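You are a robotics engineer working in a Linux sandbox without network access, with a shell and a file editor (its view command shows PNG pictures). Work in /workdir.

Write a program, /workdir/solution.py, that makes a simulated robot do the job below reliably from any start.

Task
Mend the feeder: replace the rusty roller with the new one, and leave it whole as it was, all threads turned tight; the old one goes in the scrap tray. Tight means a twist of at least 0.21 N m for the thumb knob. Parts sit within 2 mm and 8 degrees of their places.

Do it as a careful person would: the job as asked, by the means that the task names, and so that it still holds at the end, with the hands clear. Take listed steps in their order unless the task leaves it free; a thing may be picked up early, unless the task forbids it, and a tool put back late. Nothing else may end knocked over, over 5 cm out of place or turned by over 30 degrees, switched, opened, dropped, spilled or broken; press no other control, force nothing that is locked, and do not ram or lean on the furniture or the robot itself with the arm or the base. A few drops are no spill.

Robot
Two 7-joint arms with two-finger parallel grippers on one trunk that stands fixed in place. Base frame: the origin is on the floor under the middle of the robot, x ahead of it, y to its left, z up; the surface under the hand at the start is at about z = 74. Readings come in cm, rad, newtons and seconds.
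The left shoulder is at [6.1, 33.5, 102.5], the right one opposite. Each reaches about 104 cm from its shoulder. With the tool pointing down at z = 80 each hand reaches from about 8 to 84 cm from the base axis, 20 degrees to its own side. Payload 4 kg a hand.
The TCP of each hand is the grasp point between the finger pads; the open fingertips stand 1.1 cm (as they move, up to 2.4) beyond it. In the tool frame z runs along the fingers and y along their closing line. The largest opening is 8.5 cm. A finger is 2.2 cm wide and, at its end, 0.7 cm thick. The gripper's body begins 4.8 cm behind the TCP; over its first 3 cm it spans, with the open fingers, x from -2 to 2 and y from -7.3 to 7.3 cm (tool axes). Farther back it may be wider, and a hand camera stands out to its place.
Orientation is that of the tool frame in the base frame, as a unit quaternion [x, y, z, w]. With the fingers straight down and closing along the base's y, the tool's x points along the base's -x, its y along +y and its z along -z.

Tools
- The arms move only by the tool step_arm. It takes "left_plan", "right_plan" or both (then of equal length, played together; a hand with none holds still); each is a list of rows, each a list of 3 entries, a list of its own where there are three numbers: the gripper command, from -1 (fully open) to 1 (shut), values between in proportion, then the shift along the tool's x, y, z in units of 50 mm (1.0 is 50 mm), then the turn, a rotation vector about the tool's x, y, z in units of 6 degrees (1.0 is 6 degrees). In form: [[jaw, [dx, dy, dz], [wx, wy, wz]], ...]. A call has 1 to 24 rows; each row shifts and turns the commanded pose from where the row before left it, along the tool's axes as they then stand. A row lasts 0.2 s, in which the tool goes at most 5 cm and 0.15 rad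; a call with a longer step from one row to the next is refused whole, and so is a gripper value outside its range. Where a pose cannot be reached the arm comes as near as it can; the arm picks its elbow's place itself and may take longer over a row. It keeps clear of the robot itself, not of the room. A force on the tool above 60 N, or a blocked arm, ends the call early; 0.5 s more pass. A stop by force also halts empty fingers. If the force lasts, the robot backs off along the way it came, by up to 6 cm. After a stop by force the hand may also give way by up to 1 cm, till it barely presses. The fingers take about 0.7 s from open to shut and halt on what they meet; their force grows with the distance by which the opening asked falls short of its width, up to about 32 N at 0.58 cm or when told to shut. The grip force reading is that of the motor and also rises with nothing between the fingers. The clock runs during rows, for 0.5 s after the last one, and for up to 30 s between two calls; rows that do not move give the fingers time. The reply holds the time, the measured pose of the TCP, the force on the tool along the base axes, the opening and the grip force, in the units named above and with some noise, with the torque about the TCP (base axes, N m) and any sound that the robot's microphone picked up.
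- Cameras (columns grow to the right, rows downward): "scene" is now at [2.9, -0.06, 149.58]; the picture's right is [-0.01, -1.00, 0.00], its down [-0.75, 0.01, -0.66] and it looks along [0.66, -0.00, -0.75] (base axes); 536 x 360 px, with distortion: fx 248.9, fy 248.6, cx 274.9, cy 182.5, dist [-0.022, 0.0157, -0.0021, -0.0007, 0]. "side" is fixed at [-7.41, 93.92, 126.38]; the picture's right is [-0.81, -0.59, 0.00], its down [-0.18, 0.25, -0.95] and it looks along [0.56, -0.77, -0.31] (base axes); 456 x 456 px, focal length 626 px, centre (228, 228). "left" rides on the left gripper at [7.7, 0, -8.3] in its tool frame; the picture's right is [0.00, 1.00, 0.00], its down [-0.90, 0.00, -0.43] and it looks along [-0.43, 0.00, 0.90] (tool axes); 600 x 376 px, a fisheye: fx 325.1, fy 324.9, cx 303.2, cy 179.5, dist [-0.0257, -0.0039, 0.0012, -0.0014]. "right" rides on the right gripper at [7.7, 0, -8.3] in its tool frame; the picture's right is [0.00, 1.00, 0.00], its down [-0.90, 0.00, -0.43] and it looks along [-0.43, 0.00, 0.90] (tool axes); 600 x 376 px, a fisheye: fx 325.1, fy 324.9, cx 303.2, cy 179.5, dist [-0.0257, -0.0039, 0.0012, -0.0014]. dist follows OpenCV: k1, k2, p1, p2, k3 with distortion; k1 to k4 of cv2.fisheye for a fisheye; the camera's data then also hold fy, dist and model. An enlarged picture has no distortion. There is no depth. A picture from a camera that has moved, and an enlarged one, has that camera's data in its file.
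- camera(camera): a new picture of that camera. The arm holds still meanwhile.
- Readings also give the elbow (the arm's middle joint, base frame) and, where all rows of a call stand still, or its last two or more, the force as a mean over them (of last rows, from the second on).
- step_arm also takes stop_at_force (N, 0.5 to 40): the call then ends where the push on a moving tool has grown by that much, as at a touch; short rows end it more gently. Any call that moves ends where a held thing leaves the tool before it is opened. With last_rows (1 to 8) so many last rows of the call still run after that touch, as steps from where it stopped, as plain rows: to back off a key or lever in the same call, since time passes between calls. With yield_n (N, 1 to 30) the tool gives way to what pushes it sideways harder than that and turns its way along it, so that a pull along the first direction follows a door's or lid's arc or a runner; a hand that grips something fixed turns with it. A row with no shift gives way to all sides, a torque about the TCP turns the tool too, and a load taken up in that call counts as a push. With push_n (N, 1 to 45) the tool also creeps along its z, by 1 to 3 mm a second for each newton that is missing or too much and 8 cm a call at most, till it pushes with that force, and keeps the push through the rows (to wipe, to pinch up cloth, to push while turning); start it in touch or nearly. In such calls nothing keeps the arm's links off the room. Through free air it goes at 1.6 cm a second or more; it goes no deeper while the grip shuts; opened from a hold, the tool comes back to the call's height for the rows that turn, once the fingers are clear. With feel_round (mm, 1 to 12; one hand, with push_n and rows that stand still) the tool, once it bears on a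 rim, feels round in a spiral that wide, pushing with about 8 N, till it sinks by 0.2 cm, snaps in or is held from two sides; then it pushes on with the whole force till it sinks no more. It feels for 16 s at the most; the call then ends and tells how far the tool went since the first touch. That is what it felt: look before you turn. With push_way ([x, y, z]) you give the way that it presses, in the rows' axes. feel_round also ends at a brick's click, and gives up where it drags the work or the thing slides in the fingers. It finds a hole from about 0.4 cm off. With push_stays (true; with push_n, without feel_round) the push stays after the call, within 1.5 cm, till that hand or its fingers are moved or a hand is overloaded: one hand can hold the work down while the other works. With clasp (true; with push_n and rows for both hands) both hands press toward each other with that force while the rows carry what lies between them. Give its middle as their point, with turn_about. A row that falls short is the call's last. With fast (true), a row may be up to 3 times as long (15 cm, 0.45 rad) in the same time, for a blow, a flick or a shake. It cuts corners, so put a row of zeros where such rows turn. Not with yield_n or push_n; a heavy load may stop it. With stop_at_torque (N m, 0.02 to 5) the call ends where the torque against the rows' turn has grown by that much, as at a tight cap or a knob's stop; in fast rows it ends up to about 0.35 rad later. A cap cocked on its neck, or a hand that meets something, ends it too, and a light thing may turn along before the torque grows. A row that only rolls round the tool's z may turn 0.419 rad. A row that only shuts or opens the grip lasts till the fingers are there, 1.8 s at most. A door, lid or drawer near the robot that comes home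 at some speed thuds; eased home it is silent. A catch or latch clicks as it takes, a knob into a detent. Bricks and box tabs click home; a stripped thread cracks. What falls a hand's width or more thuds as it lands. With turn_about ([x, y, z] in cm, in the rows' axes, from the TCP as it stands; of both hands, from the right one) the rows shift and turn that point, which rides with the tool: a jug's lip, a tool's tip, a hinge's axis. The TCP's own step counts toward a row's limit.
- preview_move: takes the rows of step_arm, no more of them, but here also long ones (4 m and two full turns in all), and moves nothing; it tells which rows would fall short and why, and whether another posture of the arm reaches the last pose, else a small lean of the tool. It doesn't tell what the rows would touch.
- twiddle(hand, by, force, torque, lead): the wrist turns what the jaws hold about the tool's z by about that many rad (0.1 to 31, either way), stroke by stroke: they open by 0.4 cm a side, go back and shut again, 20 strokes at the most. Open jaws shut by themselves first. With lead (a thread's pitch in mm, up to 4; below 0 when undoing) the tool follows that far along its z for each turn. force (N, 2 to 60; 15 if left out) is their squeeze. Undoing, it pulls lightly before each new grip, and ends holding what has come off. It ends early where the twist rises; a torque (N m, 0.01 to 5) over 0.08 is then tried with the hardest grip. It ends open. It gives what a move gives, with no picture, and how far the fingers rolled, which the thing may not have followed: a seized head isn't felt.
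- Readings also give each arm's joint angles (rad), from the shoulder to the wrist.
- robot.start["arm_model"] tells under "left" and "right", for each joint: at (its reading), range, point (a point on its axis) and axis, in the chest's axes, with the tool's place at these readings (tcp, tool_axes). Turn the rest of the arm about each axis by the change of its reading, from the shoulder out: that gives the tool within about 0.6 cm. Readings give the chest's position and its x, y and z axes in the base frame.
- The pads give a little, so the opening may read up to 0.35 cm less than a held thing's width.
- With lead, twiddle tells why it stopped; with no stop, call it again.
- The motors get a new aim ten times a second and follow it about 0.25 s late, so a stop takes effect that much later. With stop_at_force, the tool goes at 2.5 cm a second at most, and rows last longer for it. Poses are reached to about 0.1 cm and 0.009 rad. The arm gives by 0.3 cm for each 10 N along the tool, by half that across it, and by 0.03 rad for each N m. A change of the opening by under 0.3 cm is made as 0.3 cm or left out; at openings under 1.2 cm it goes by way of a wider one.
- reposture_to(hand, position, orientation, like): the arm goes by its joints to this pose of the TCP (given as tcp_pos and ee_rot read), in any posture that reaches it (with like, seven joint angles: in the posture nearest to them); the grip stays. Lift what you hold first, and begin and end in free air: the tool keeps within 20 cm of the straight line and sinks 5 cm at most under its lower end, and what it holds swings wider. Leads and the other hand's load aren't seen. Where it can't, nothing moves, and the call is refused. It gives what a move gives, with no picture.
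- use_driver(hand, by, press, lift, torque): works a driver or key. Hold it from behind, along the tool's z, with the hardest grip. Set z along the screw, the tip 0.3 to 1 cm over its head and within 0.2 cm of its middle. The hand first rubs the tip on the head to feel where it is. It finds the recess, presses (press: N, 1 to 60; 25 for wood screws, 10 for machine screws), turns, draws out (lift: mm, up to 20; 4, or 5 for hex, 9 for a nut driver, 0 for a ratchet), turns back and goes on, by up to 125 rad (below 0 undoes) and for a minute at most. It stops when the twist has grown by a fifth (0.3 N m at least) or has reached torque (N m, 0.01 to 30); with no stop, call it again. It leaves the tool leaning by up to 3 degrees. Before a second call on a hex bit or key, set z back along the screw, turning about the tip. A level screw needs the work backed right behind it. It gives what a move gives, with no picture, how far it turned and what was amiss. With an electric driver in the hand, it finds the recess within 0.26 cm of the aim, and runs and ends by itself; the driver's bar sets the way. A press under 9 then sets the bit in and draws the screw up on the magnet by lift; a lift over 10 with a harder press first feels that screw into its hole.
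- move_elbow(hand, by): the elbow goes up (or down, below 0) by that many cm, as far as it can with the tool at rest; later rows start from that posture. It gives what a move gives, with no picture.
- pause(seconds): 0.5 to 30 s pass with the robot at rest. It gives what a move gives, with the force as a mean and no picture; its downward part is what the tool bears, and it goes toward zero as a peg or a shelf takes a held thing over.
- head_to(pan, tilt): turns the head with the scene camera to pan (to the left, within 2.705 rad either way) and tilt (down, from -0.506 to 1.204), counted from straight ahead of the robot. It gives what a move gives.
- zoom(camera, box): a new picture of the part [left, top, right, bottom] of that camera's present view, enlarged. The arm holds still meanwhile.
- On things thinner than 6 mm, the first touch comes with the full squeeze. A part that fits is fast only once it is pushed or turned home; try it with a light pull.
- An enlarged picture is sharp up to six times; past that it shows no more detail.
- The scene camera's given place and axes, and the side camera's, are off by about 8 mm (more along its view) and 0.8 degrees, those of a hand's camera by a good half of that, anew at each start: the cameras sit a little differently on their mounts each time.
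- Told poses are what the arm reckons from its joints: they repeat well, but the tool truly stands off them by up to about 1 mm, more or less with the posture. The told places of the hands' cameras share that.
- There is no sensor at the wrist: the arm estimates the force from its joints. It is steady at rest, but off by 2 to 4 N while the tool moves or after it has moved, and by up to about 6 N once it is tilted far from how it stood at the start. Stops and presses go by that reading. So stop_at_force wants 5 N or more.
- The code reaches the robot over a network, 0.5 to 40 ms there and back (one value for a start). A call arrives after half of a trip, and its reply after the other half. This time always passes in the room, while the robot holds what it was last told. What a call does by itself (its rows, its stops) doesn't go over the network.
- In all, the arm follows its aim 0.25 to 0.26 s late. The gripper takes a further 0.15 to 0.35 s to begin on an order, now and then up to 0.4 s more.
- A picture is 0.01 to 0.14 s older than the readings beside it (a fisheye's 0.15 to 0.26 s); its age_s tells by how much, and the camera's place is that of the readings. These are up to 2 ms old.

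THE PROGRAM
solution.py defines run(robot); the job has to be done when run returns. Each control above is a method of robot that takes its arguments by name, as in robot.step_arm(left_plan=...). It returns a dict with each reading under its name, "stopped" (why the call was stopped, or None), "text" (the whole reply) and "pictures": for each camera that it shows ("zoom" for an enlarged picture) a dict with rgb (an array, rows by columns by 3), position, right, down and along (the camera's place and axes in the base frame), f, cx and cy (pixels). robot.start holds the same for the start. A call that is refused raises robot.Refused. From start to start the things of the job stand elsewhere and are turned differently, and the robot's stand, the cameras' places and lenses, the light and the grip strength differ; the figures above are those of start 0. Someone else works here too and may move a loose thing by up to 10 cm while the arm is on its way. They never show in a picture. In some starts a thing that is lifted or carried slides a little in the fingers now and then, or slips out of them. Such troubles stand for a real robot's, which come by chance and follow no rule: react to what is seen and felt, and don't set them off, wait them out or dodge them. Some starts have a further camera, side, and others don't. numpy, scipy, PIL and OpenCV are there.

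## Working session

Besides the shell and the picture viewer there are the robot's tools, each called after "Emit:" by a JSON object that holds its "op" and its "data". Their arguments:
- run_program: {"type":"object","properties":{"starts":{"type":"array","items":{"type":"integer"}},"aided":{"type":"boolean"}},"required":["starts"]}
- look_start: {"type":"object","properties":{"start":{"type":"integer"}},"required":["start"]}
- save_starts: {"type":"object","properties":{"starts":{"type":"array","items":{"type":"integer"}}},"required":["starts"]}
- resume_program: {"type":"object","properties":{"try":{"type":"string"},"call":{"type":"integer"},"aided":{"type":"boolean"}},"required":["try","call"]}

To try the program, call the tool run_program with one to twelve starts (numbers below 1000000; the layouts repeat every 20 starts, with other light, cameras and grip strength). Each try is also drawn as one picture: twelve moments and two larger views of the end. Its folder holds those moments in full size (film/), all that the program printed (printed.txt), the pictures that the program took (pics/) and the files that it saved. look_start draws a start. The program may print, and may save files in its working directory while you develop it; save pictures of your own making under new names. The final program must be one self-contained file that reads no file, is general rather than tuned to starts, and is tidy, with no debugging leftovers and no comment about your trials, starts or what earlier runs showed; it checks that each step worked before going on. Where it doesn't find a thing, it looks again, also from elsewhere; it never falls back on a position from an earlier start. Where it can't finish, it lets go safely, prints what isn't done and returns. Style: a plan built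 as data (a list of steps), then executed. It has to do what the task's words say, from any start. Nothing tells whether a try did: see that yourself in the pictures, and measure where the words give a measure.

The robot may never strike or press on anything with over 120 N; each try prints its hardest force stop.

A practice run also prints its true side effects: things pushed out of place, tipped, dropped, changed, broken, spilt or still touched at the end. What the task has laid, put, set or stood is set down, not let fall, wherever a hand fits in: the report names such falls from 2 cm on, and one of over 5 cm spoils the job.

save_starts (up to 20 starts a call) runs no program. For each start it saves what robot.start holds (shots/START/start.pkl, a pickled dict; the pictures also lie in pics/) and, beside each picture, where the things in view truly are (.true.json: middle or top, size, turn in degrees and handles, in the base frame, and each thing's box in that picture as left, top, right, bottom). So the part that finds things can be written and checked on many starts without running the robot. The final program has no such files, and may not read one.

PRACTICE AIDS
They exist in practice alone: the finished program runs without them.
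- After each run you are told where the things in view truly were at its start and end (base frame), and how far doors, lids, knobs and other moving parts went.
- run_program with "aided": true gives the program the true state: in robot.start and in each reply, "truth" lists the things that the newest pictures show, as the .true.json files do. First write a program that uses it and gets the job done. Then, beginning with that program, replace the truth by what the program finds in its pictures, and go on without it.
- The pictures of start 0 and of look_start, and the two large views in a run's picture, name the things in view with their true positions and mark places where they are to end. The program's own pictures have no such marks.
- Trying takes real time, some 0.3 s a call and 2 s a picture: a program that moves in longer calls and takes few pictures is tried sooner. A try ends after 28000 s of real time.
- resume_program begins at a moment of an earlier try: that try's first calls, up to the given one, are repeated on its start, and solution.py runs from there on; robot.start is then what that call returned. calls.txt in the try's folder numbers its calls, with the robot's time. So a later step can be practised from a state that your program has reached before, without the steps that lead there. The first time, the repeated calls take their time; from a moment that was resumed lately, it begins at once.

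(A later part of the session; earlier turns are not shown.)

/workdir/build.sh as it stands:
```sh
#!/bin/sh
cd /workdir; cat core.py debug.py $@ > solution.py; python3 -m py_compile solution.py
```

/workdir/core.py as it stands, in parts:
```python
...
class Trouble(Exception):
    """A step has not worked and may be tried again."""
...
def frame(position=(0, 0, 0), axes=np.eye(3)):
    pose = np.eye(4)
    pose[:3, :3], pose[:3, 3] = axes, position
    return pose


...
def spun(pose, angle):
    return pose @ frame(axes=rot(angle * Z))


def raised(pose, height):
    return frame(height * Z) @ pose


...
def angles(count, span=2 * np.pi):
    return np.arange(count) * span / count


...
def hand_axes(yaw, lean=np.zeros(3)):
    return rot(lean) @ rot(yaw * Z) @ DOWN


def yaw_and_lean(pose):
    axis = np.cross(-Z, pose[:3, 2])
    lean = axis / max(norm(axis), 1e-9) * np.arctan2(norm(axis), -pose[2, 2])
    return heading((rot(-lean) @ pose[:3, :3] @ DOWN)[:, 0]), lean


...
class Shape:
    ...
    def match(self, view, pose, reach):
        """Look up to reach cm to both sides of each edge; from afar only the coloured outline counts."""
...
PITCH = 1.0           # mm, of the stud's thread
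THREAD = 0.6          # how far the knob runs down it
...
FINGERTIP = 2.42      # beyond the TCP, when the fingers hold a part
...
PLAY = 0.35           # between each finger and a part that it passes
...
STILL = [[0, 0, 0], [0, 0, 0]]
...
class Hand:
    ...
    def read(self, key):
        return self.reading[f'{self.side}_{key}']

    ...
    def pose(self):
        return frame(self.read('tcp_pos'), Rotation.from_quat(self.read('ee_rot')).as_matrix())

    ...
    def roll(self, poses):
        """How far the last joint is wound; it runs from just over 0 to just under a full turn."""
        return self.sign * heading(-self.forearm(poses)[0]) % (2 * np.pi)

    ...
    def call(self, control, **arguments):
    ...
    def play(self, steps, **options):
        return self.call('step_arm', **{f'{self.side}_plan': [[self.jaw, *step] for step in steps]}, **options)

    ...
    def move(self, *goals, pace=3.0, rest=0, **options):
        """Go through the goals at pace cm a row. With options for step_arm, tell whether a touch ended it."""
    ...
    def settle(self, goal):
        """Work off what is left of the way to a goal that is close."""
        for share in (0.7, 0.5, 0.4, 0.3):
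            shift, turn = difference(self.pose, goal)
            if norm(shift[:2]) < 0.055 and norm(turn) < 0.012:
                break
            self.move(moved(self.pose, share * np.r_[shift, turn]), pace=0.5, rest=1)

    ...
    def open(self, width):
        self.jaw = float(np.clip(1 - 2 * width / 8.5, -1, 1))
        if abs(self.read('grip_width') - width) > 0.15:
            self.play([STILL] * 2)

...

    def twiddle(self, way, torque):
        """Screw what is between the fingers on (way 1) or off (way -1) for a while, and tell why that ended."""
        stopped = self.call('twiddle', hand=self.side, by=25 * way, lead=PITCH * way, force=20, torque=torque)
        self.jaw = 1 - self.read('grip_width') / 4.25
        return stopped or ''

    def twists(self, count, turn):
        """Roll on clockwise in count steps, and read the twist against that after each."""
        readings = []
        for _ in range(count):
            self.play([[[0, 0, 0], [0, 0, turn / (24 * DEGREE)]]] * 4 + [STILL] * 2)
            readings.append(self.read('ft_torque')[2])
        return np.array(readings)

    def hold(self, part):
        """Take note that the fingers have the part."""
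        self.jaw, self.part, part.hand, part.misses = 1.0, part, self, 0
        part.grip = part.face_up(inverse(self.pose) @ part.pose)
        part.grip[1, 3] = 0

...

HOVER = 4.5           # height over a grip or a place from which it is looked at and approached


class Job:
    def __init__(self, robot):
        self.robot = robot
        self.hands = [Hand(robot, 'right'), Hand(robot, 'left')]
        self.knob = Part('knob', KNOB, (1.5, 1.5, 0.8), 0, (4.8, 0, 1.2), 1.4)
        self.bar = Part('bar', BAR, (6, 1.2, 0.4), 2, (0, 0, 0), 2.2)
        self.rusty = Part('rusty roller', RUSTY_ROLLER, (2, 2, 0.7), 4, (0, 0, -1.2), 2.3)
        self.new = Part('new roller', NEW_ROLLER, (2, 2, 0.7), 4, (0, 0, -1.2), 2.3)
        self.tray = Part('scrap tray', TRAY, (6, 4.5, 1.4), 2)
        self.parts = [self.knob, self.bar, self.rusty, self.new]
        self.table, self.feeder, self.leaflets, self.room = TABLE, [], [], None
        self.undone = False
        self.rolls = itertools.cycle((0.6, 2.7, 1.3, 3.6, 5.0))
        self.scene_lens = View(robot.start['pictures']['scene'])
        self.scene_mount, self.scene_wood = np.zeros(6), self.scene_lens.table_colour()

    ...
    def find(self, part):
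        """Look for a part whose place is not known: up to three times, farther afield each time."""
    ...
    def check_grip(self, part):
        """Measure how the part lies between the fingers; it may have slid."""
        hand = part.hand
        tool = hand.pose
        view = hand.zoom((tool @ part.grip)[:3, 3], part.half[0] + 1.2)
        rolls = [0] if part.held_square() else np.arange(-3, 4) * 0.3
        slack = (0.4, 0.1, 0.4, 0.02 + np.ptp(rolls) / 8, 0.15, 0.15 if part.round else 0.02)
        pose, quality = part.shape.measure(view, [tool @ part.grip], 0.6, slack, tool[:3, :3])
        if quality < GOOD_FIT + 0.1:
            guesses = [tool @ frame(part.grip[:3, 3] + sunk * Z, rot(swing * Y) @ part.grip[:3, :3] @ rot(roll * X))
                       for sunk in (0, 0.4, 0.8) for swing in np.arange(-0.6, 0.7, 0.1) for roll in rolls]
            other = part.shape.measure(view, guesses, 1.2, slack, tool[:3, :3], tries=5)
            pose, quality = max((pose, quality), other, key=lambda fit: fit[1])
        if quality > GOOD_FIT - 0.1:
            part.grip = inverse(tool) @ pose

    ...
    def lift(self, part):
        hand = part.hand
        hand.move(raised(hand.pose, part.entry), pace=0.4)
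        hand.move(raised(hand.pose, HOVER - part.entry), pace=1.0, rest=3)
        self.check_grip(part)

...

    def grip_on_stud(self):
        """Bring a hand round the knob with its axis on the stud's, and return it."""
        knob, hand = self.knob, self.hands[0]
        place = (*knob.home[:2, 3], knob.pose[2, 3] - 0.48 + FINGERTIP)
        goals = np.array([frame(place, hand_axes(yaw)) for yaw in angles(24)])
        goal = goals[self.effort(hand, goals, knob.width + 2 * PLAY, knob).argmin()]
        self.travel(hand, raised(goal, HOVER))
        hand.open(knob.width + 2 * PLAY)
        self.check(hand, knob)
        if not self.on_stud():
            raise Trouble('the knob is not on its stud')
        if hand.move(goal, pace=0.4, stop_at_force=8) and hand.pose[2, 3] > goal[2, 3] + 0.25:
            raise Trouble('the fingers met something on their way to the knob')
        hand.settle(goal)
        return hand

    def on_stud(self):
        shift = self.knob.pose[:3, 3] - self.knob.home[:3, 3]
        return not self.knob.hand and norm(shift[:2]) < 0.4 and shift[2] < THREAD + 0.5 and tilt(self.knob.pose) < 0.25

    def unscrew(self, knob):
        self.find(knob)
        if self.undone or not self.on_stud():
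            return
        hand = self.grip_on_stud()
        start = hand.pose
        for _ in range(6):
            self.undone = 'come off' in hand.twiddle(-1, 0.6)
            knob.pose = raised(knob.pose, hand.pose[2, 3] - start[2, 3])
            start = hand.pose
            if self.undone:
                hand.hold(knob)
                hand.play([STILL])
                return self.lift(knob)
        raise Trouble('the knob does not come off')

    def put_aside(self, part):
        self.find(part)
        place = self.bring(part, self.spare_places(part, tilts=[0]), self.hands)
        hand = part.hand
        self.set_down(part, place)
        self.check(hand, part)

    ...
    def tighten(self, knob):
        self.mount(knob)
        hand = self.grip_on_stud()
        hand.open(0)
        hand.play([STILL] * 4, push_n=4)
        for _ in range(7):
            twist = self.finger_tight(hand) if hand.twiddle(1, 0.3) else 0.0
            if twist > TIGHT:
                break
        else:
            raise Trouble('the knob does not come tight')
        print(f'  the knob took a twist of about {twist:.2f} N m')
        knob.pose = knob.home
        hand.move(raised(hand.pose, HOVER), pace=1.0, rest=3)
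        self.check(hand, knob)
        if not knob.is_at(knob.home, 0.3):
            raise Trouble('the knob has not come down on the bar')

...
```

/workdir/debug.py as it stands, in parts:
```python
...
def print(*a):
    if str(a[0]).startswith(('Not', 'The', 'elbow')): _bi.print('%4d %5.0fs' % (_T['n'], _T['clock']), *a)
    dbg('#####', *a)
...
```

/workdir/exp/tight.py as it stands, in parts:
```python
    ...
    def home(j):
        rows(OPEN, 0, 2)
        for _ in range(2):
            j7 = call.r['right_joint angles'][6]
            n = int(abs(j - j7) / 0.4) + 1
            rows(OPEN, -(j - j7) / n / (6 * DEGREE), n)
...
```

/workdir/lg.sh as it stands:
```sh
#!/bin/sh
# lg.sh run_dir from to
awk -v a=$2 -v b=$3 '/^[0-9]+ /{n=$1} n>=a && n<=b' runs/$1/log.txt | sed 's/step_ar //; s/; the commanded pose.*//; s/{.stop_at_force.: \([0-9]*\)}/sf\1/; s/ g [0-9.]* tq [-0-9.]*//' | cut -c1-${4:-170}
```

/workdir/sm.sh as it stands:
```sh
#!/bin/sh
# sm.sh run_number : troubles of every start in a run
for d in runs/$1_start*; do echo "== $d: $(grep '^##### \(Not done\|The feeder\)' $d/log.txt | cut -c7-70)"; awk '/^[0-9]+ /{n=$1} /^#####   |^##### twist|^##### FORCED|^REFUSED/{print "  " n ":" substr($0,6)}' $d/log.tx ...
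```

Emit:
{"op": "run_program", "data": {"starts": [119,124,125,126], "aided": true}}

```text
start 119: the program ran to its end; ended at 1072 s after 356 calls; force stops 0; side effects: none; picture: runs/030_start119/film.png
truly, at the start (base frame, cm): new roller middle [75.2, -19.6, 74.7], turned 57.0 degrees; keeper bar middle [61.3, -1.0, 81.3], turned -90.0 degrees; thumb knob middle [61.3, -5.8, 82.5], turned -90.0 degrees; rusty roller middle [61.3, -1.0, 80.1], turned -90.0 degrees; scrap tray top [63.1, 25.0, 74.4], turned -90.0 degrees; scrap tray middle [63.1, 25.0, 75.4], turned -90.0 degrees
truly, at the end (base frame, cm): new roller middle [61.3, -1.0, 80.1], turned 90.0 degrees; keeper bar middle [61.3, -0.9, 81.3], turned -90.0 degrees; thumb knob middle [61.3, -5.8, 82.5], turned -67.0 degrees; rusty roller middle [63.3, 25.0, 75.1], turned -120.0 degrees; scrap tray top [63.1, 25.0, 74.4], turned -90.0 degrees; drilled pipe middle [58.6, 47.5, 77.4], turned -90.0 degrees; scrap tray middle [63.1, 25.0, 75.4], turned -90.0 degrees; clamp strap middle [69.0, 40.0, 74.5], turned -90.0 degrees; clamp strap middle [69.0, 45.5, 74.5], turned -90.0 degrees; vee block middle [69.1, 51.5, 75.7], turned -90.0 degrees; vee block middle [69.1, 57.5, 75.7], turned -90.0 degrees
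 356  1072s The feeder is mended.
 356  1072s elbow min -38.3 real 685 s

start 124: the program ran to its end; ended at 811 s after 227 calls; force stops 0; side effects: none; picture: runs/030_start124/film.png
truly, at the start (base frame, cm): new roller middle [58.6, -20.7, 74.7], turned 150.0 degrees; keeper bar middle [51.3, -6.0, 81.3], turned -90.0 degrees; thumb knob middle [51.3, -10.8, 82.5], turned -90.0 degrees; rusty roller middle [51.3, -6.0, 80.1], turned -90.0 degrees; scrap tray top [53.1, 20.0, 74.4], turned -90.0 degrees; scrap tray middle [53.1, 20.0, 75.4], turned -90.0 degrees; clamp strap middle [59.0, 35.0, 74.5], turned -90.0 degrees; drilled pipe middle [48.6, 42.5, 77.4], turned -90.0 degrees; leaflet middle [78.9, -6.6, 87.3], turned -77.0 degrees
truly, at the end (base frame, cm): new roller middle [51.3, -6.0, 80.1], turned 180.0 degrees; keeper bar middle [51.3, -5.9, 81.3], turned -90.0 degrees; thumb knob middle [51.3, -10.8, 82.5], turned -65.0 degrees; rusty roller middle [53.3, 20.0, 75.1], turned 179.0 degrees; scrap tray top [53.1, 20.0, 74.4], turned -90.0 degrees; drilled pipe middle [48.6, 42.5, 77.4], turned -90.0 degrees; clamp strap middle [59.0, 35.0, 74.5], turned -90.0 degrees; clamp strap middle [59.0, 40.5, 74.5], turned -90.0 degrees; scrap tray middle [53.1, 20.0, 75.4], turned -90.0 degrees; vee block middle [59.1, 46.5, 75.7], turned -90.0 degrees; vee block middle [59.1, 52.5, 75.7], turned -90.0 degrees
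 227   811s The feeder is mended.
 227   811s elbow min -38.21 real 516 s

start 125: the program ran to its end; ended at 818 s after 234 calls; force stops 0; side effects: none; picture: runs/030_start125/film.png
truly, at the start (base frame, cm): new roller middle [57.9, -26.5, 74.7], turned 154.0 degrees; keeper bar middle [61.3, -16.0, 81.3], turned -90.0 degrees; thumb knob middle [61.3, -20.8, 82.5], turned -90.0 degrees; rusty roller middle [61.3, -16.0, 80.1], turned -90.0 degrees; scrap tray top [63.1, 10.0, 74.4], turned -90.0 degrees; scrap tray middle [63.1, 10.0, 75.4], turned -90.0 degrees; drilled pipe middle [58.6, 32.5, 77.4], turned -90.0 degrees
truly, at the end (base frame, cm): new roller middle [61.3, -16.0, 80.1], turned 180.0 degrees; keeper bar middle [61.3, -15.9, 81.3], turned -90.0 degrees; thumb knob middle [61.3, -20.8, 82.5], turned -111.0 degrees; rusty roller middle [63.4, 10.0, 75.1], turned -180.0 degrees; scrap tray top [63.1, 10.0, 74.4], turned -90.0 degrees; drilled pipe middle [58.6, 32.5, 77.4], turned -90.0 degrees; vee block middle [69.1, 36.5, 75.7], turned -90.0 degrees; clamp strap middle [69.0, 30.5, 74.5], turned -90.0 degrees; vee block middle [69.1, 42.5, 75.7], turned -90.0 degrees; clamp strap middle [69.0, 25.0, 74.5], turned -90.0 degrees; scrap tray middle [63.1, 10.0, 75.4], turned -90.0 degrees
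 234   818s The feeder is mended.
 234   818s elbow min -39.6 real 531 s

start 126: the program ran to its end; ended at 993 s after 306 calls; force stops 0; side effects: none; picture: runs/030_start126/film.png
truly, at the start (base frame, cm): new roller middle [73.5, -14.6, 74.7], turned -88.0 degrees; keeper bar middle [66.3, -1.0, 81.3], turned -90.0 degrees; thumb knob middle [66.3, -5.8, 82.5], turned -90.0 degrees; rusty roller middle [66.3, -1.0, 80.1], turned -90.0 degrees; scrap tray top [68.1, 25.0, 74.4], turned -90.0 degrees; scrap tray middle [68.1, 25.0, 75.4], turned -90.0 degrees; drilled pipe middle [63.6, 47.5, 77.4], turned -90.0 degrees; clamp strap middle [74.0, 40.0, 74.5], turned -90.0 degrees
truly, at the end (base frame, cm): new roller middle [66.3, -1.0, 80.1], turned -90.0 degrees; keeper bar middle [66.3, -1.0, 81.3], turned -90.0 degrees; thumb knob middle [66.3, -5.8, 82.5], turned -26.0 degrees; rusty roller middle [68.2, 24.9, 75.1], turned 150.0 degrees; scrap tray top [68.1, 25.0, 74.4], turned -90.0 degrees; drilled pipe middle [63.6, 47.5, 77.4], turned -90.0 degrees; scrap tray middle [68.1, 25.0, 75.4], turned -90.0 degrees; clamp strap middle [74.0, 40.0, 74.5], turned -90.0 degrees; clamp strap middle [74.0, 45.5, 74.5], turned -90.0 degrees; vee block middle [74.1, 51.5, 75.7], turned -90.0 degrees; vee block middle [74.1, 57.5, 75.7], turned -90.0 degrees
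 306   993s The feeder is mended.
 306   993s elbow min -39.2 real 675 s
```

```bash
cd /workdir && ./sm.sh 030 | cut -c1-140; grep -h "^     grip \[" runs/030_start119/log.txt | cut -c1-70 | head -30
```

```text
== runs/030_start119: The feeder is mended.
  47:   PUT ON TABLE knob [-0.1  -0.08  1.39]
  86:   PUT ON TABLE bar [-0.1   0.08  1.97]
  97:   the way of the left hand is not clear
  229: twist -0.00
  252: twist 0.05
  275: twist 0.02
  298: twist 0.04
  321: twist 0.10
  321:   the knob does not come tight
  353: twist 0.55
  353:   the knob took a twist of about 0.55 N m
== runs/030_start124: The feeder is mended.
  49:   PUT ON TABLE knob [-0.04 -0.03  1.68]
  89:   PUT ON TABLE bar [0.05 0.01 2.12]
  224: twist 0.43
  224:   the knob took a twist of about 0.43 N m
== runs/030_start125: The feeder is mended.
  47:   PUT ON TABLE knob [ 0.1  -0.09  1.59]
  88:   PUT ON TABLE bar [-0.25 -0.03  2.25]
  231: twist 0.36
  231:   the knob took a twist of about 0.36 N m
== runs/030_start126: The feeder is mended.
  47:   PUT ON TABLE knob [ 0.04 -0.    1.52]
  87:   PUT ON TABLE bar [-0.07 -0.07  2.15]
  112:   the bar has slipped out of the fingers
  149:   PUT ON TABLE rusty roller [-0.07  0.03  1.71]
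  171:   the rusty roller has slipped out of the fingers
  214:   the new roller is not where it was
  303: twist 0.38
  303:   the knob took a twist of about 0.38 N m
     grip [-0.1  -0.08  1.39] axis [ 0.7 -0.5] yaw -57.9
     grip [-0.07  0.04  1.36] axis [ 0.4 -0.5] yaw -57.9
     grip [-0.03  0.    2.03] axis [-0.5  0.2] yaw -60.5
     grip [-0.05  0.    2.04] axis [-0.5  0.3] yaw -60.7
     grip [-0.1   0.08  1.97] axis [ 0.4 -0.3] yaw 180.0
     grip [-0.16  0.05  1.95] axis [ 0.5 -0.2] yaw 179.9
     grip [-0.12  0.05  2.47] axis [-0.   0.2] yaw -179.8
     grip [-0.13  0.01  2.48] axis [-0.   0.2] yaw -179.8
     grip [ 0.03 -0.09  1.69] axis [-0.2  0.3] yaw -29.8
     grip [0.02 0.01 1.69] axis [0.2 0.2] yaw -29.9
     grip [-0.22  0.09  2.24] axis [14.2  0.1] yaw -0.2
     grip [-0.25  0.07  2.17] axis [13.5  0.2] yaw -0.5
     grip [-0.08  0.05  2.22] axis [-0.   0.1] yaw -179.8
     grip [-0.07  0.08  2.22] axis [-0.1  0.1] yaw -179.7
     grip [-0.1   0.05  2.23] axis [-1.8  0. ] yaw -179.8
     grip [-0.09  0.05  1.93] axis [0.4 0.4] yaw -75.2
     grip [-0.1   0.03  1.96] axis [0.3 0.5] yaw -75.7
```

```bash
cd /workdir && grep -n "twiddle" runs/030_start119/log.txt | cut -c1-420; ./lg.sh 030_start119 192 210 200; ./lg.sh 030_start119 320 334 200
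```

```text
63:41 156s twiddle r 0 {'by': -25, 'lead': -1.0, 'force': 20, 'torque': 0.6} [61.35 -5.78 84.46] yaw 21.1 [ 0.7 -0.5] F [0.7, -0.6, -0.9] w 4.45 g 0.0 tq -0.07 j7 2.7 el -28  ['fingers rolled: -14.486', 'strokes: 6']
64:42 227s twiddle r 0 {'by': -25, 'lead': -1.0, 'force': 20, 'torque': 0.6} [61.31 -5.79 84.51] yaw 31.3 [0.3 0.2] F [2.1, -1.5, 1.5] w 4.45 g 0.1 tq 0.0 j7 2.9 el -28  ['fingers rolled: -12.741', 'strokes: 5']
65:43 296s twiddle r 0 {'by': -25, 'lead': -1.0, 'force': 20, 'torque': 0.6} [61.39 -5.77 85.17] yaw 31.2 [-0.8  0.3] F [1.5, -0.2, -0.8] w 3.01 g 35.8 tq -0.02 j7 2.9 el -28 it has come off its thread and is still held ['fingers rolled: -12.566', 'strokes: 5']
354:205 673s twiddle r 0 {'by': 25, 'lead': 1.0, 'force': 20, 'torque': 0.3} [61.4  -5.71 85.45] yaw 25.0 [ 0.9 -0.3] F [0.8, -0.9, 0.0] w 4.4 g 0.1 tq -0.03 j7 -2.8 el -11  ['fingers rolled: 17.628', 'strokes: 6']
355:206 733s twiddle r 0 {'by': 25, 'lead': 1.0, 'force': 20, 'torque': 0.3} [61.43 -5.74 85.61] yaw 25.0 [0.8 0.1] F [0.4, 0.7, -0.5] w 4.4 g 0.2 tq 0.14 j7 -2.8 el -11  ['fingers rolled: 12.566', 'strokes: 5']
356:207 785s twiddle r 0 {'by': 25, 'lead': 1.0, 'force': 20, 'torque': 0.3} [61.37 -5.75 85.86] yaw -155.0 [0.8 0.5] F [0.9, -1.3, 2.3] w 0.0 g 28.9 tq 0.11 j7 -0.1 el -21 the grip shut on nothing ['fingers rolled: 6.283', 'strokes: 3']
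380:230 827s twiddle r 0 {'by': 25, 'lead': 1.0, 'force': 20, 'torque': 0.3} [61.39 -5.75 85.89] yaw 148.8 [0.9 0.6] F [0.8, -2.7, 2.2] w 0.0 g 28.6 tq -0.05 j7 -0.9 el -18 the jaws are shut, and hold nothing ['fingers rolled: 0.0', 'strokes: 0']
404:253 870s twiddle r 0 {'by': 25, 'lead': 1.0, 'force': 20, 'torque': 0.3} [61.35 -5.76 85.91] yaw 148.9 [0.7 0.4] F [-0.6, 0.5, 1.6] w 0.0 g 28.8 tq 0.01 j7 -0.9 el -17 the jaws are shut, and hold nothing ['fingers rolled: 0.0', 'strokes: 0']
428:276 913s twiddle r 0 {'by': 25, 'lead': 1.0, 'force': 20, 'torque': 0.3} [61.39 -5.78 85.92] yaw 149.0 [0.6 0.5] F [-0.5, 0.4, -1.2] w 0.0 g 28.9 tq -0.01 j7 -0.9 el -17 the jaws are shut, and hold nothing ['fingers rolled: 0.0', 'strokes: 0']
452:299 956s twiddle r 0 {'by': 25, 'lead': 1.0, 'force': 20, 'torque': 0.3} [61.37 -5.78 85.92] yaw 149.1 [0.7 0.4] F [-2.0, -0.5, 1.2] w 0.0 g 29.3 tq 0.05 j7 -0.9 el -17 the jaws are shut, and hold nothing ['fingers rolled: 0.0', 'strokes: 0']
489:331 1027s twiddle r 0 {'by': 25, 'lead': 1.0, 'force': 20, 'torque': 0.3} [61.36 -5.76 85.39] yaw -129.1 [ 0.3 -0. ] F [1.3, -1.3, -0.8] w 4.4 g 0.1 tq 0.04 j7 0.4 el -21 the twist at the wrist rose to the torque asked for ['fingers rolled: 1.257', 'strokes: 3']
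192 zoom right
     fit red 1 q 0.75 [48.98  0.5  79.34] yaw -150.1 tilt 0.2
     grip [-0.09  0.05  1.93] axis [0.4 0.4] yaw -75.2
     ERR knob [ 0.18 -0.1   0.04] yaw -0.1 true [48.8, 0.6, 79.3] -30.0 tilt 0
193 590s r 11  [61.28 -5.67 89.74] yaw -45.6 [ 0.5 -0.2] F [0.1, -0.7, 0.6] w 2.88 j7 1.6 el -26  
194 zoom right
     fit red 1 q 0.75 [61.37 -5.7  87.78] yaw -149.9 tilt 0.1
     grip [-0.1   0.03  1.96] axis [0.3 0.5] yaw -75.7
     ERR knob [ 0.17 -0.    0.08] yaw 0.1 true [61.2, -5.7, 87.7] -30.0 tilt 0
195 592s r 6  [61.32 -5.74 87.  ] yaw -46.7 [ 0.4 -0.2] F [2.4, 0.4, 2.4] w 2.88 j7 1.6 el -26  
196 596s r 17 sf8 [61.36 -5.81 85.13] yaw -46.4 [ 0.6 -0. ] F [-2.1, -3.1, 3.5] w 2.88 j7 1.6 el -26  
197 597s r 2  [61.35 -5.78 84.99] yaw -46.4 [ 0.6 -0. ] F [0.8, -1.7, 1.3] w 3.71 j7 1.6 el -26  
198 600s r 8  [61.33 -5.8  89.5 ] yaw -46.3 [ 0.6 -0. ] F [0.2, 0.8, 0.4] w 3.71 j7 1.6 el -26  
199 zoom right
     fit red 1 q 0.70 [61.35 -5.77 83.34] yaw -150.8 tilt 1.2
     ERR knob [0.05 0.03 0.24] yaw 0.2 true [61.3, -5.8, 83.1] -31.0 tilt 0
200 601s r 6  [61.35 -5.75 89.76] yaw -45.0 [ 0. -0.] F [-0.3, 1.3, 0.8] w 3.71 j7 1.7 el -26  
201 zoom right
     fit red 1 q 0.70 [61.34 -5.75 83.37] yaw -150.8 tilt 1.5
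     ERR knob [0.04 0.05 0.27] yaw 0.2 true [61.3, -5.8, 83.1] -31.0 tilt 0
202 604s r 12 sf8 [61.37 -5.76 85.32] yaw -45.0 [ 0. -0.] F [-1.3, 0.6, 1.0] w 3.71 j7 1.6 el -26  
203 606s r 2  [61.31 -5.74 85.34] yaw -45.0 [-0.1  0. ] F [-3.1, -2.1, 2.0] w 2.91 j7 1.6 el -26  
204 607s r 4 {'push_n': 4} [61.31 -5.74 85.34] yaw -45.0 [-0.1  0. ] F [-2.7, -1.5, 4.3] w 2.91 j7 1.6 el -26  
205 673s twiddle r 0 {'by': 25, 'lead': 1.0, 'force': 20, 'torque': 0.3} [61.4  -5.71 85.45] yaw 25.0 [ 0.9 -0.3] F [0.8, -0.9, 0.0] w 4.4 j7 -2.8 el -11  ['fingers rolled: 17.628', 'strokes: 6']
206 733s twiddle r 0 {'by': 25, 'lead': 1.0, 'force': 20, 'torque': 0.3} [61.43 -5.74 85.61] yaw 25.0 [0.8 0.1] F [0.4, 0.7, -0.5] w 4.4 j7 -2.8 el -11  ['fingers rolled: 12.566', 'strokes: 5']
207 785s twiddle r 0 {'by': 25, 'lead': 1.0, 'force': 20, 'torque': 0.3} [61.37 -5.75 85.86] yaw -155.0 [0.8 0.5] F [0.9, -1.3, 2.3] w 0.0 j7 -0.1 el -21 the grip shut on nothing ['fingers rolled: 6.2
208 786s r 2  [61.36 -5.75 85.85] yaw -155.0 [0.8 0.5] F [1.8, -1.8, 2.1] w 3.68 j7 -0.1 el -21  
209 790s r 14  [61.34 -5.74 85.79] yaw -42.9 [0.8 0.4] F [0.9, 1.6, 0.7] w 3.68 j7 1.7 el -26  
210 792s r 6  [61.34 -5.74 85.87] yaw -49.2 [1.  0.4] F [1.0, 0.4, -0.4] w 3.68 j7 1.6 el -26  
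320 996s r 6  [61.36 -5.8  85.89] yaw 148.8 [0.9 0.6] F [0.3, -0.4, 2.0] w 0.0 j7 -0.9 el -17  
321 997s r 2  [61.36 -5.8  85.88] yaw 148.8 [0.9 0.6] F [0.7, -1.7, 0.6] w 3.68 j7 -0.9 el -17  
##### twist 0.10
#####   the knob does not come tight
322 999s r 6  [61.38 -5.82 89.4 ] yaw 148.8 [0.9 0.6] F [1.5, -1.8, 1.4] w 3.68 j7 -0.9 el -18  
     ERR knob [0.04 0.05 0.87] yaw 0.2 true [61.3, -5.8, 82.5] 27.0 tilt 0
323 1004s r 24  [61.35 -5.81 89.77] yaw -45.1 [-0.1  0. ] F [-0.9, -0.2, -0.5] w 3.68 j7 1.7 el -25  
324 1005s r 2  [61.35 -5.81 89.77] yaw -45.1 [-0.1  0. ] F [-0.8, -0.1, -0.5] w 3.68 j7 1.7 el -25  
325 zoom right
     fit red 1 q 0.69 [61.37 -5.73 82.81] yaw -151.1 tilt 1.5
     ERR knob [0.07 0.07 0.31] yaw -0.1 true [61.3, -5.8, 82.5] 27.0 tilt 0
326 1008s r 12 sf8 [61.47 -5.71 85.31] yaw -45.1 [-0.1  0. ] F [0.8, 0.2, 1.2] w 3.68 j7 1.7 el -25  
327 1009s r 2  [61.47 -5.7  85.31] yaw -45.1 [-0.1  0. ] F [0.7, 0.2, 1.2] w 3.68 j7 1.7 el -25  
328 1010s r 2  [61.39 -5.78 85.34] yaw -44.6 [-0.1  0. ] F [0.5, -0.7, -0.3] w 3.68 j7 1.7 el -25  
329 1011s r 2  [61.37 -5.77 85.36] yaw -44.6 [-0.1  0. ] F [0.1, -1.3, -0.4] w 2.91 j7 1.7 el -25  
330 1013s r 4 {'push_n': 4} [61.37 -5.77 85.36] yaw -44.7 [-0.  -0.1] F [-1.2, -2.1, 4.0] w 2.91 j7 1.7 el -25  
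331 1027s twiddle r 0 {'by': 25, 'lead': 1.0, 'force': 20, 'torque': 0.3} [61.36 -5.76 85.39] yaw -129.1 [ 0.3 -0. ] F [1.3, -1.3, -0.8] w 4.4 j7 0.4 el -21 the twist at the wrist rose to the torque a
332 1028s r 2  [61.36 -5.77 85.39] yaw -129.1 [ 0.3 -0. ] F [1.3, -1.3, -0.8] w 3.71 j7 0.4 el -21  
333 1031s r 11  [61.38 -5.77 85.44] yaw -42.6 [ 0.3 -0.1] F [1.6, -0.4, 0.1] w 3.71 j7 1.7 el -25  
334 1033s r 6  [61.38 -5.76 85.36] yaw -48.5 [ 0.4 -0. ] F [2.7, -0.3, 0.9] w 3.71 j7 1.6 el -25  
```

```bash
cd /workdir && for d in runs/02[3-6]_start* runs/030_start*; do echo -n "$(basename $d): "; python3 - $d/log.txt <<'E'
import sys,re
out=[];home=None
for l in open(sys.argv[1]):
    m=re.match(r'\s+feeder \[\s*\S+\s+\S+\s+([\d.]+)',l)
    if m: home=float(m.group(1))+1.2-0.48+2.42
    if "'push_n': 4" in l or ("twiddle" in l and "'by': 25" in l):
        z=float(re.search(r'\} \[\s*\S+\s+\S+\s+([\d.]+)',l).group(1))
        r=re.search(r'rolled: ([\d.]+)',l)
        out.append('%.2f'%(z-home)+('(%.0f%s)'%(float(r.group(1)),'*' if 'twist at' in l or 'twist' in l.split(' el ')[1] else '') if r else ''))
    if l.startswith('##### twist'): out.append('T'+l.split()[-1])
print(' '.join(out))
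E
done
```

```text
023_start10: 0.69 0.48(18) 0.32(16) 0.30(4*) T0.46
023_start34: 0.77 0.50(18) 0.27(13) 0.24(7*) T0.45
023_start44: 0.69 0.43(18) 0.32(13) 0.31(7*) T0.36
023_start7: 0.82 0.36(18) 0.02(16) -0.07(4*) T0.41
024_start52: 0.71 0.53(18) 0.49(13) 0.46(7*) T0.44
024_start53: 0.82 0.63(18) 0.60(16) 0.62(4*) T0.59
024_start54: 0.68 0.47(18) 0.40(13) 0.37(7*) T0.65
024_start55: 0.76 0.43(18) 0.21(13) 0.23(7*) T0.47
024_start56: 
024_start57: 0.73 0.52(18) 0.38(13) 0.39(7*) T0.46
024_start58: 0.68 0.47(18) 0.36(13) 0.30(7*) T0.49
024_start59: 
024_start60: 0.70 0.36(18) 0.18(13) 0.18(7*) T0.49
024_start61: 
024_start62: 
024_start63: 
025_start64: 0.74 0.48(18) 0.38(16) 0.39(4*) T0.15 0.36(0*) T0.39
025_start65: 0.70 0.49(18) 0.43(13) 0.40(7*) T0.36
025_start66: 0.67 0.56(17) 0.46(13) 0.40(7*) T0.33
025_start67: 0.66 0.35(18) 0.20(16) 0.19(4*) T0.26
025_start68: 0.78 0.53(17) 0.23(16) 0.15(4*) T0.36
025_start69: 0.69 0.39(18) 0.33(13) 0.24(7*) T0.38
025_start70: 0.79 0.59(18) 0.43(13) 0.26(7*) T0.36
025_start71: 0.72 0.48(18) 0.34(13) 0.31(7*) T0.38
025_start72: 0.84 0.55(18) 0.27(13) 0.09(7*) T0.51
025_start73: 0.74 0.47(18) 0.18(16) 0.15(4*) T0.36
025_start74: 0.68 0.39(18) 0.22(13) 0.18(7*) T0.30
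025_start75: 
026_start76: 0.76 0.58(17) 0.50(13) 0.49(7*) T0.37
026_start77: 0.75 0.51(18) 0.29(13) 0.24(7*) T0.33
026_start78: 0.69 0.47(18) 0.44(13) 0.35(7*) T0.47
026_start79: 0.79 0.60(18) 0.50(16) 0.50(4*) T0.51
026_start80: 0.79 0.53(18) 0.35(13) 0.29(7*) T0.59
026_start81: 0.79 0.45(18) 0.22(16) 0.10(4*) T0.40
026_start82: 0.70 0.51(18) 0.38(16) 0.38(4*) T0.46
026_start83: 0.71 0.54(18) 0.27(16) 0.25(4*) T0.39
026_start84: 0.64 0.44(18) 0.34(13) 0.26(7*) T0.38
026_start85: 0.75 0.51(18) 0.42(13) 0.34(7*) T0.51
026_start86: 0.58 0.31(18) 0.05(16) -0.08(5*) T0.46
026_start87: 0.69 0.38(18) 0.28(13) 0.18(7*) T0.29
030_start119: 0.73 0.84(18) 1.00(13) 1.25(6) T-0.00 1.28(0) T0.05 1.30(0) T0.02 1.31(0) T0.04 1.31(0) T0.10 0.75 0.78(1*) T0.55
030_start124: 0.84 0.68(18) 0.59(13) 0.54(7*) T0.43
030_start125: 0.80 0.57(18) 0.48(13) 0.48(7*) T0.36
030_start126: 0.53 0.33(17) 0.15(13) 0.06(7*) T0.38
```

```bash
cd /workdir && python3 - <<'E'
s=open('core.py').read()
def rep(old,new):
    global s
    assert s.count(old)==1,old
    s=s.replace(old,new)
rep('''    def grip_on_stud(self):
        """Bring a hand round the knob with its axis on the stud's, and return it."""
        knob, hand = self.knob, self.hands[0]
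        place = (*knob.home[:2, 3], knob.pose[2, 3] - 0.48 + FINGERTIP)
        goals = np.array([frame(place, hand_axes(yaw)) for yaw in angles(24)])
''','''    def turning_pose(self, yaw):
        """The tool on the stud's axis, with the fingers level with the knob."""
        return frame(self.knob.home[:3, 3] + (max(self.run_up, 0.1) + KNOB_GRIP) * Z, hand_axes(yaw))

    def grip_on_stud(self):
        """Bring a hand round the knob to turn it, and return that hand."""
        knob, hand = self.knob, self.hands[0]
        goals = np.array([self.turning_pose(yaw) for yaw in angles(24)])
''')
old=s[s.index("    def unscrew(self, knob):"):s.index("    def put_aside(self, part):")]
rep(old,'''    def turn_knob(self, hand, way, torque):
        """Screw the knob on (way 1) or off (way -1) for a while, and tell why that ended, if it ended early."""
        ended = hand.call('twiddle', hand=hand.side, by=25 * way, lead=PITCH * way, force=20, torque=torque) or ''
        self.run_up = np.clip(self.run_up - hand.reading['fingers rolled'] / (2 * np.pi) * PITCH / 10, 0, THREAD)
        if 'come off' not in ended:
            goal = self.turning_pose(yaw_and_lean(hand.pose)[0])
            hand.open(self.knob.width + 2 * PLAY)
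            if not hand.move(goal, pace=0.1, stop_at_force=8):
                hand.settle(goal)
        return ended

    def unscrew(self, knob):
        self.find(knob)
        if self.undone or not self.on_stud():
            return
        hand = self.grip_on_stud()
        for _ in range(6):
            if 'come off' in self.turn_knob(hand, -1, 0.6):
                self.undone, self.run_up = True, THREAD
                knob.pose = raised(knob.pose, hand.pose[2, 3] - KNOB_GRIP - knob.pose[2, 3])
                hand.hold(knob)
                hand.play([STILL])
                return self.lift(knob)
        raise Trouble('the knob does not come off')

''')
old=s[s.index("    def twiddle(self, way, torque):"):s.index("    def twists(self, count, turn):")]
rep(old,'')
rep('''        tool = hand.pose
        hand.open(self.knob.width + 2 * PLAY)
        hand.move(spun(tool, hand.sign * (hand.roll(tool) - 1.2)))
''','''        hand.move(spun(hand.pose, hand.sign * (hand.roll(hand.pose) - 1.2)))
''')
rep("if hand.twiddle(1, 0.3) else 0.0","if self.turn_knob(hand, 1, 0.3) else 0.0")
rep('''        self.undone = False
''','''        self.undone = False   # whether the knob has been off its thread
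        self.run_up = 0.0     # how far it has been screwed up from its seat
''')
rep('''HOVER = 4.5           # height over a grip or a place from which it is looked at and approached
''','''HOVER = 4.5           # height over a grip or a place from which it is looked at and approached
KNOB_GRIP = FINGERTIP - 0.48  # height of the TCP over the knob's middle while that is turned
''')
open('core.py','w').write(s)
E
awk 'length>120' core.py; grep -n "twiddle\|self.jaw\|hand.jaw" core.py; ./build.sh
```

```text
637:        self.jaw, self.part, self.parked = -1.0, None, False
701:        return self.call('step_arm', **{f'{self.side}_plan': [[self.jaw, *step] for step in steps]}, **options)
753:        self.jaw = float(np.clip(1 - 2 * width / 8.5, -1, 1))
759:        if self.jaw == 1:
772:        self.jaw, self.part, part.hand, part.misses = 1.0, part, self, 0
1302:        ended = hand.call('twiddle', hand=hand.side, by=25 * way, lead=PITCH * way, force=20, torque=torque) or ''
```

Emit:
{"op": "run_program", "data": {"starts": [119,127,128,129,130,131,132,133], "aided": true}}

```text
start 119: the program ran to its end; ended at 782 s after 226 calls; force stops 0; side effects: none; picture: runs/031_start119/film.png
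truly, at the start (base frame, cm): new roller middle [75.2, -19.6, 74.7], turned 57.0 degrees; keeper bar middle [61.3, -1.0, 81.3], turned -90.0 degrees; thumb knob middle [61.3, -5.8, 82.5], turned -90.0 degrees; rusty roller middle [61.3, -1.0, 80.1], turned -90.0 degrees; scrap tray top [63.1, 25.0, 74.4], turned -90.0 degrees; scrap tray middle [63.1, 25.0, 75.4], turned -90.0 degrees
truly, at the end (base frame, cm): new roller middle [61.3, -0.9, 80.1], turned 90.0 degrees; keeper bar middle [61.3, -1.0, 81.3], turned -90.0 degrees; thumb knob middle [61.3, -5.8, 82.5], turned -85.0 degrees; rusty roller middle [63.2, 25.0, 75.1], turned -120.0 degrees; scrap tray top [63.1, 25.0, 74.4], turned -90.0 degrees; drilled pipe middle [58.6, 47.5, 77.4], turned -90.0 degrees; scrap tray middle [63.1, 25.0, 75.4], turned -90.0 degrees; clamp strap middle [69.0, 40.0, 74.5], turned -90.0 degrees; clamp strap middle [69.0, 45.5, 74.5], turned -90.0 degrees; vee block middle [69.1, 51.5, 75.7], turned -90.0 degrees; vee block middle [69.1, 57.5, 75.7], turned -90.0 degrees
 226   782s The feeder is mended.
 226   782s elbow min -37.2 real 580 s

start 127: the program ran to its end; ended at 752 s after 202 calls; force stops 0; side effects: none; picture: runs/031_start127/film.png
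truly, at the start (base frame, cm): new roller middle [56.4, -27.4, 74.7], turned -23.0 degrees; keeper bar middle [61.3, -11.0, 81.3], turned -90.0 degrees; thumb knob middle [61.3, -15.8, 82.5], turned -90.0 degrees; rusty roller middle [61.3, -11.0, 80.1], turned -90.0 degrees; scrap tray top [63.1, 15.0, 74.4], turned -90.0 degrees; scrap tray middle [63.1, 15.0, 75.4], turned -90.0 degrees
truly, at the end (base frame, cm): new roller middle [61.3, -11.0, 80.1], turned 0.0 degrees; keeper bar middle [61.3, -10.9, 81.3], turned -90.0 degrees; thumb knob middle [61.3, -15.8, 82.5], turned -101.0 degrees; rusty roller middle [63.1, 15.0, 75.1], turned 0.0 degrees; scrap tray top [63.1, 15.0, 74.4], turned -90.0 degrees; drilled pipe middle [58.6, 37.5, 77.4], turned -90.0 degrees; clamp strap middle [69.0, 35.5, 74.5], turned -90.0 degrees; vee block middle [69.1, 41.5, 75.7], turned -90.0 degrees; clamp strap middle [69.0, 30.0, 74.5], turned -90.0 degrees; vee block middle [69.1, 47.5, 75.7], turned -90.0 degrees; scrap tray middle [63.1, 15.0, 75.4], turned -90.0 degrees
 202   752s The feeder is mended.
 202   752s elbow min -39.31 real 544 s

start 128: the program ran to its end; ended at 781 s after 215 calls; force stops 0; side effects: none; picture: runs/031_start128/film.png
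truly, at the start (base frame, cm): new roller middle [74.3, -32.6, 74.7], turned -162.0 degrees; keeper bar middle [66.3, -11.0, 81.3], turned -90.0 degrees; thumb knob middle [66.3, -15.8, 82.5], turned -90.0 degrees; rusty roller middle [66.3, -11.0, 80.1], turned -90.0 degrees; scrap tray top [68.1, 15.0, 74.4], turned -90.0 degrees; scrap tray middle [68.1, 15.0, 75.4], turned -90.0 degrees; drilled pipe middle [63.6, 37.5, 77.4], turned -90.0 degrees
truly, at the end (base frame, cm): new roller middle [66.3, -11.0, 80.1], turned -180.0 degrees; keeper bar middle [66.3, -11.0, 81.3], turned -90.0 degrees; thumb knob middle [66.3, -15.8, 82.5], turned -72.0 degrees; rusty roller middle [68.2, 14.9, 75.1], turned -76.0 degrees; scrap tray top [68.1, 15.0, 74.4], turned -90.0 degrees; drilled pipe middle [63.6, 37.5, 77.4], turned -90.0 degrees; clamp strap middle [74.0, 35.5, 74.5], turned -90.0 degrees; vee block middle [74.1, 41.5, 75.7], turned -90.0 degrees; clamp strap middle [74.0, 30.0, 74.5], turned -90.0 degrees; scrap tray middle [68.1, 15.0, 75.4], turned -90.0 degrees; vee block middle [74.1, 47.5, 75.7], turned -90.0 degrees
 215   781s The feeder is mended.
 215   781s elbow min -40.59 real 564 s

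start 129: the program ran to its end; ended at 717 s after 186 calls; force stops 0; side effects: none; picture: runs/031_start129/film.png
truly, at the start (base frame, cm): new roller middle [34.2, -17.9, 74.7], turned -55.0 degrees; keeper bar middle [51.3, -11.0, 81.3], turned -90.0 degrees; thumb knob middle [51.3, -15.8, 82.5], turned -90.0 degrees; rusty roller middle [51.3, -11.0, 80.1], turned -90.0 degrees; scrap tray top [53.1, 15.0, 74.4], turned -90.0 degrees; scrap tray middle [53.1, 15.0, 75.4], turned -90.0 degrees; drilled pipe middle [48.6, 37.5, 77.4], turned -90.0 degrees; clamp strap middle [59.0, 30.0, 74.5], turned -90.0 degrees
truly, at the end (base frame, cm): new roller middle [51.3, -11.0, 80.1], turned 1.0 degrees; keeper bar middle [51.3, -10.9, 81.3], turned -90.0 degrees; thumb knob middle [51.3, -15.8, 82.5], turned -90.0 degrees; rusty roller middle [53.0, 15.0, 75.1], turned -45.0 degrees; scrap tray top [53.1, 15.0, 74.4], turned -90.0 degrees; drilled pipe middle [48.6, 37.5, 77.4], turned -90.0 degrees; clamp strap middle [59.0, 35.5, 74.5], turned -90.0 degrees; vee block middle [59.1, 41.5, 75.7], turned -90.0 degrees; clamp strap middle [59.0, 30.0, 74.5], turned -90.0 degrees; vee block middle [59.1, 47.5, 75.7], turned -90.0 degrees; scrap tray middle [53.1, 15.0, 75.4], turned -90.0 degrees
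 186   717s The feeder is mended.
 186   717s elbow min -41.31 real 515 s

start 130: the program ran to its end; ended at 706 s after 189 calls; force stops 0; side effects: none; picture: runs/031_start130/film.png
truly, at the start (base frame, cm): new roller middle [67.0, -14.7, 74.7], turned -165.0 degrees; keeper bar middle [56.3, -1.0, 81.3], turned -90.0 degrees; thumb knob middle [56.3, -5.8, 82.5], turned -90.0 degrees; rusty roller middle [56.3, -1.0, 80.1], turned -90.0 degrees; scrap tray top [46.5, 0.5, 74.4], turned -109.0 degrees; scrap tray middle [46.5, 0.5, 75.4], turned -109.0 degrees; drilled pipe middle [53.6, 47.5, 77.4], turned -90.0 degrees
truly, at the end (base frame, cm): new roller middle [56.3, -1.0, 80.1], turned -180.0 degrees; keeper bar middle [56.3, -0.9, 81.3], turned -90.0 degrees; thumb knob middle [56.3, -5.8, 82.5], turned -73.0 degrees; rusty roller middle [46.5, 0.6, 75.1], turned -60.0 degrees; scrap tray top [46.5, 0.5, 74.4], turned -109.0 degrees; drilled pipe middle [53.6, 47.5, 77.4], turned -90.0 degrees; clamp strap middle [64.0, 40.0, 74.5], turned -90.0 degrees; clamp strap middle [64.0, 45.5, 74.5], turned -90.0 degrees; vee block middle [64.1, 51.5, 75.7], turned -90.0 degrees; vee block middle [64.1, 57.5, 75.7], turned -90.0 degrees; scrap tray middle [46.5, 0.5, 75.4], turned -109.0 degrees
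 189   706s The feeder is mended.
 189   706s elbow min -37.7 real 521 s

start 131: the program ran to its end; ended at 709 s after 191 calls; force stops 0; side effects: none; picture: runs/031_start131/film.png
truly, at the start (base frame, cm): new roller middle [56.0, -27.1, 74.7], turned 155.0 degrees; keeper bar middle [51.3, -1.0, 81.3], turned -90.0 degrees; thumb knob middle [51.3, -5.8, 82.5], turned -90.0 degrees; rusty roller middle [51.3, -1.0, 80.1], turned -90.0 degrees; scrap tray top [53.1, 25.0, 74.4], turned -90.0 degrees; scrap tray middle [53.1, 25.0, 75.4], turned -90.0 degrees; leaflet middle [75.0, -2.6, 87.3], turned -89.0 degrees
truly, at the end (base frame, cm): new roller middle [51.3, -1.0, 80.1], turned 180.0 degrees; keeper bar middle [51.3, -1.0, 81.3], turned -90.0 degrees; thumb knob middle [51.3, -5.8, 82.5], turned -101.0 degrees; rusty roller middle [53.2, 24.9, 75.1], turned -120.0 degrees; scrap tray top [53.1, 25.0, 74.4], turned -90.0 degrees; drilled pipe middle [48.6, 47.5, 77.4], turned -90.0 degrees; scrap tray middle [53.1, 25.0, 75.4], turned -90.0 degrees; clamp strap middle [59.0, 40.0, 74.5], turned -90.0 degrees; clamp strap middle [59.0, 45.5, 74.5], turned -90.0 degrees; vee block middle [59.1, 51.5, 75.7], turned -90.0 degrees; vee block middle [59.1, 57.5, 75.7], turned -90.0 degrees
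 191   709s The feeder is mended.
 191   709s elbow min -38.51 real 500 s

start 132: the program ran to its end; ended at 707 s after 185 calls; force stops 0; side effects: none; picture: runs/031_start132/film.png
truly, at the start (base frame, cm): new roller middle [48.1, -22.6, 74.7], turned -118.0 degrees; keeper bar middle [51.3, -1.0, 81.3], turned -90.0 degrees; thumb knob middle [51.3, -5.8, 82.5], turned -90.0 degrees; rusty roller middle [51.3, -1.0, 80.1], turned -90.0 degrees; scrap tray top [53.1, 25.0, 74.4], turned -90.0 degrees; scrap tray middle [53.1, 25.0, 75.4], turned -90.0 degrees; leaflet middle [74.0, 6.4, 87.3], turned -91.0 degrees
truly, at the end (base frame, cm): new roller middle [51.3, -1.0, 80.1], turned -90.0 degrees; keeper bar middle [51.3, -0.9, 81.3], turned -90.0 degrees; thumb knob middle [51.3, -5.8, 82.5], turned -112.0 degrees; rusty roller middle [53.2, 25.0, 75.1], turned -120.0 degrees; scrap tray top [53.1, 25.0, 74.4], turned -90.0 degrees; drilled pipe middle [48.6, 47.5, 77.4], turned -90.0 degrees; scrap tray middle [53.1, 25.0, 75.4], turned -90.0 degrees; clamp strap middle [59.0, 40.0, 74.5], turned -90.0 degrees; clamp strap middle [59.0, 45.5, 74.5], turned -90.0 degrees; vee block middle [59.1, 51.5, 75.7], turned -90.0 degrees; vee block middle [59.1, 57.5, 75.7], turned -90.0 degrees; leaflet middle [74.0, 6.4, 87.3], turned -91.0 degrees
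 185   707s The feeder is mended.
 185   707s elbow min -37.71 real 518 s

start 133: the program ran to its end; ended at 712 s after 186 calls; force stops 0; side effects: none; picture: runs/031_start133/film.png
truly, at the start (base frame, cm): new roller middle [43.3, -20.4, 74.7], turned -73.0 degrees; keeper bar middle [56.3, -6.0, 81.3], turned -90.0 degrees; thumb knob middle [56.3, -10.8, 82.5], turned -90.0 degrees; rusty roller middle [56.3, -6.0, 80.1], turned -90.0 degrees; scrap tray top [58.1, 20.0, 74.4], turned -90.0 degrees; scrap tray middle [58.1, 20.0, 75.4], turned -90.0 degrees; drilled pipe middle [53.6, 42.5, 77.4], turned -90.0 degrees; clamp strap middle [64.0, 35.0, 74.5], turned -90.0 degrees
truly, at the end (base frame, cm): new roller middle [56.3, -6.0, 80.1], turned -90.0 degrees; keeper bar middle [56.3, -6.0, 81.3], turned -90.0 degrees; thumb knob middle [56.3, -10.8, 82.5], turned -42.0 degrees; rusty roller middle [58.2, 20.1, 75.1], turned 180.0 degrees; scrap tray top [58.1, 20.0, 74.4], turned -90.0 degrees; drilled pipe middle [53.6, 42.5, 77.4], turned -90.0 degrees; clamp strap middle [64.0, 35.0, 74.5], turned -90.0 degrees; clamp strap middle [64.0, 40.5, 74.5], turned -90.0 degrees; scrap tray middle [58.1, 20.0, 75.4], turned -90.0 degrees; vee block middle [64.1, 46.5, 75.7], turned -90.0 degrees; vee block middle [64.1, 52.5, 75.7], turned -90.0 degrees
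 186   712s The feeder is mended.
 186   712s elbow min -37.61 real 503 s
```

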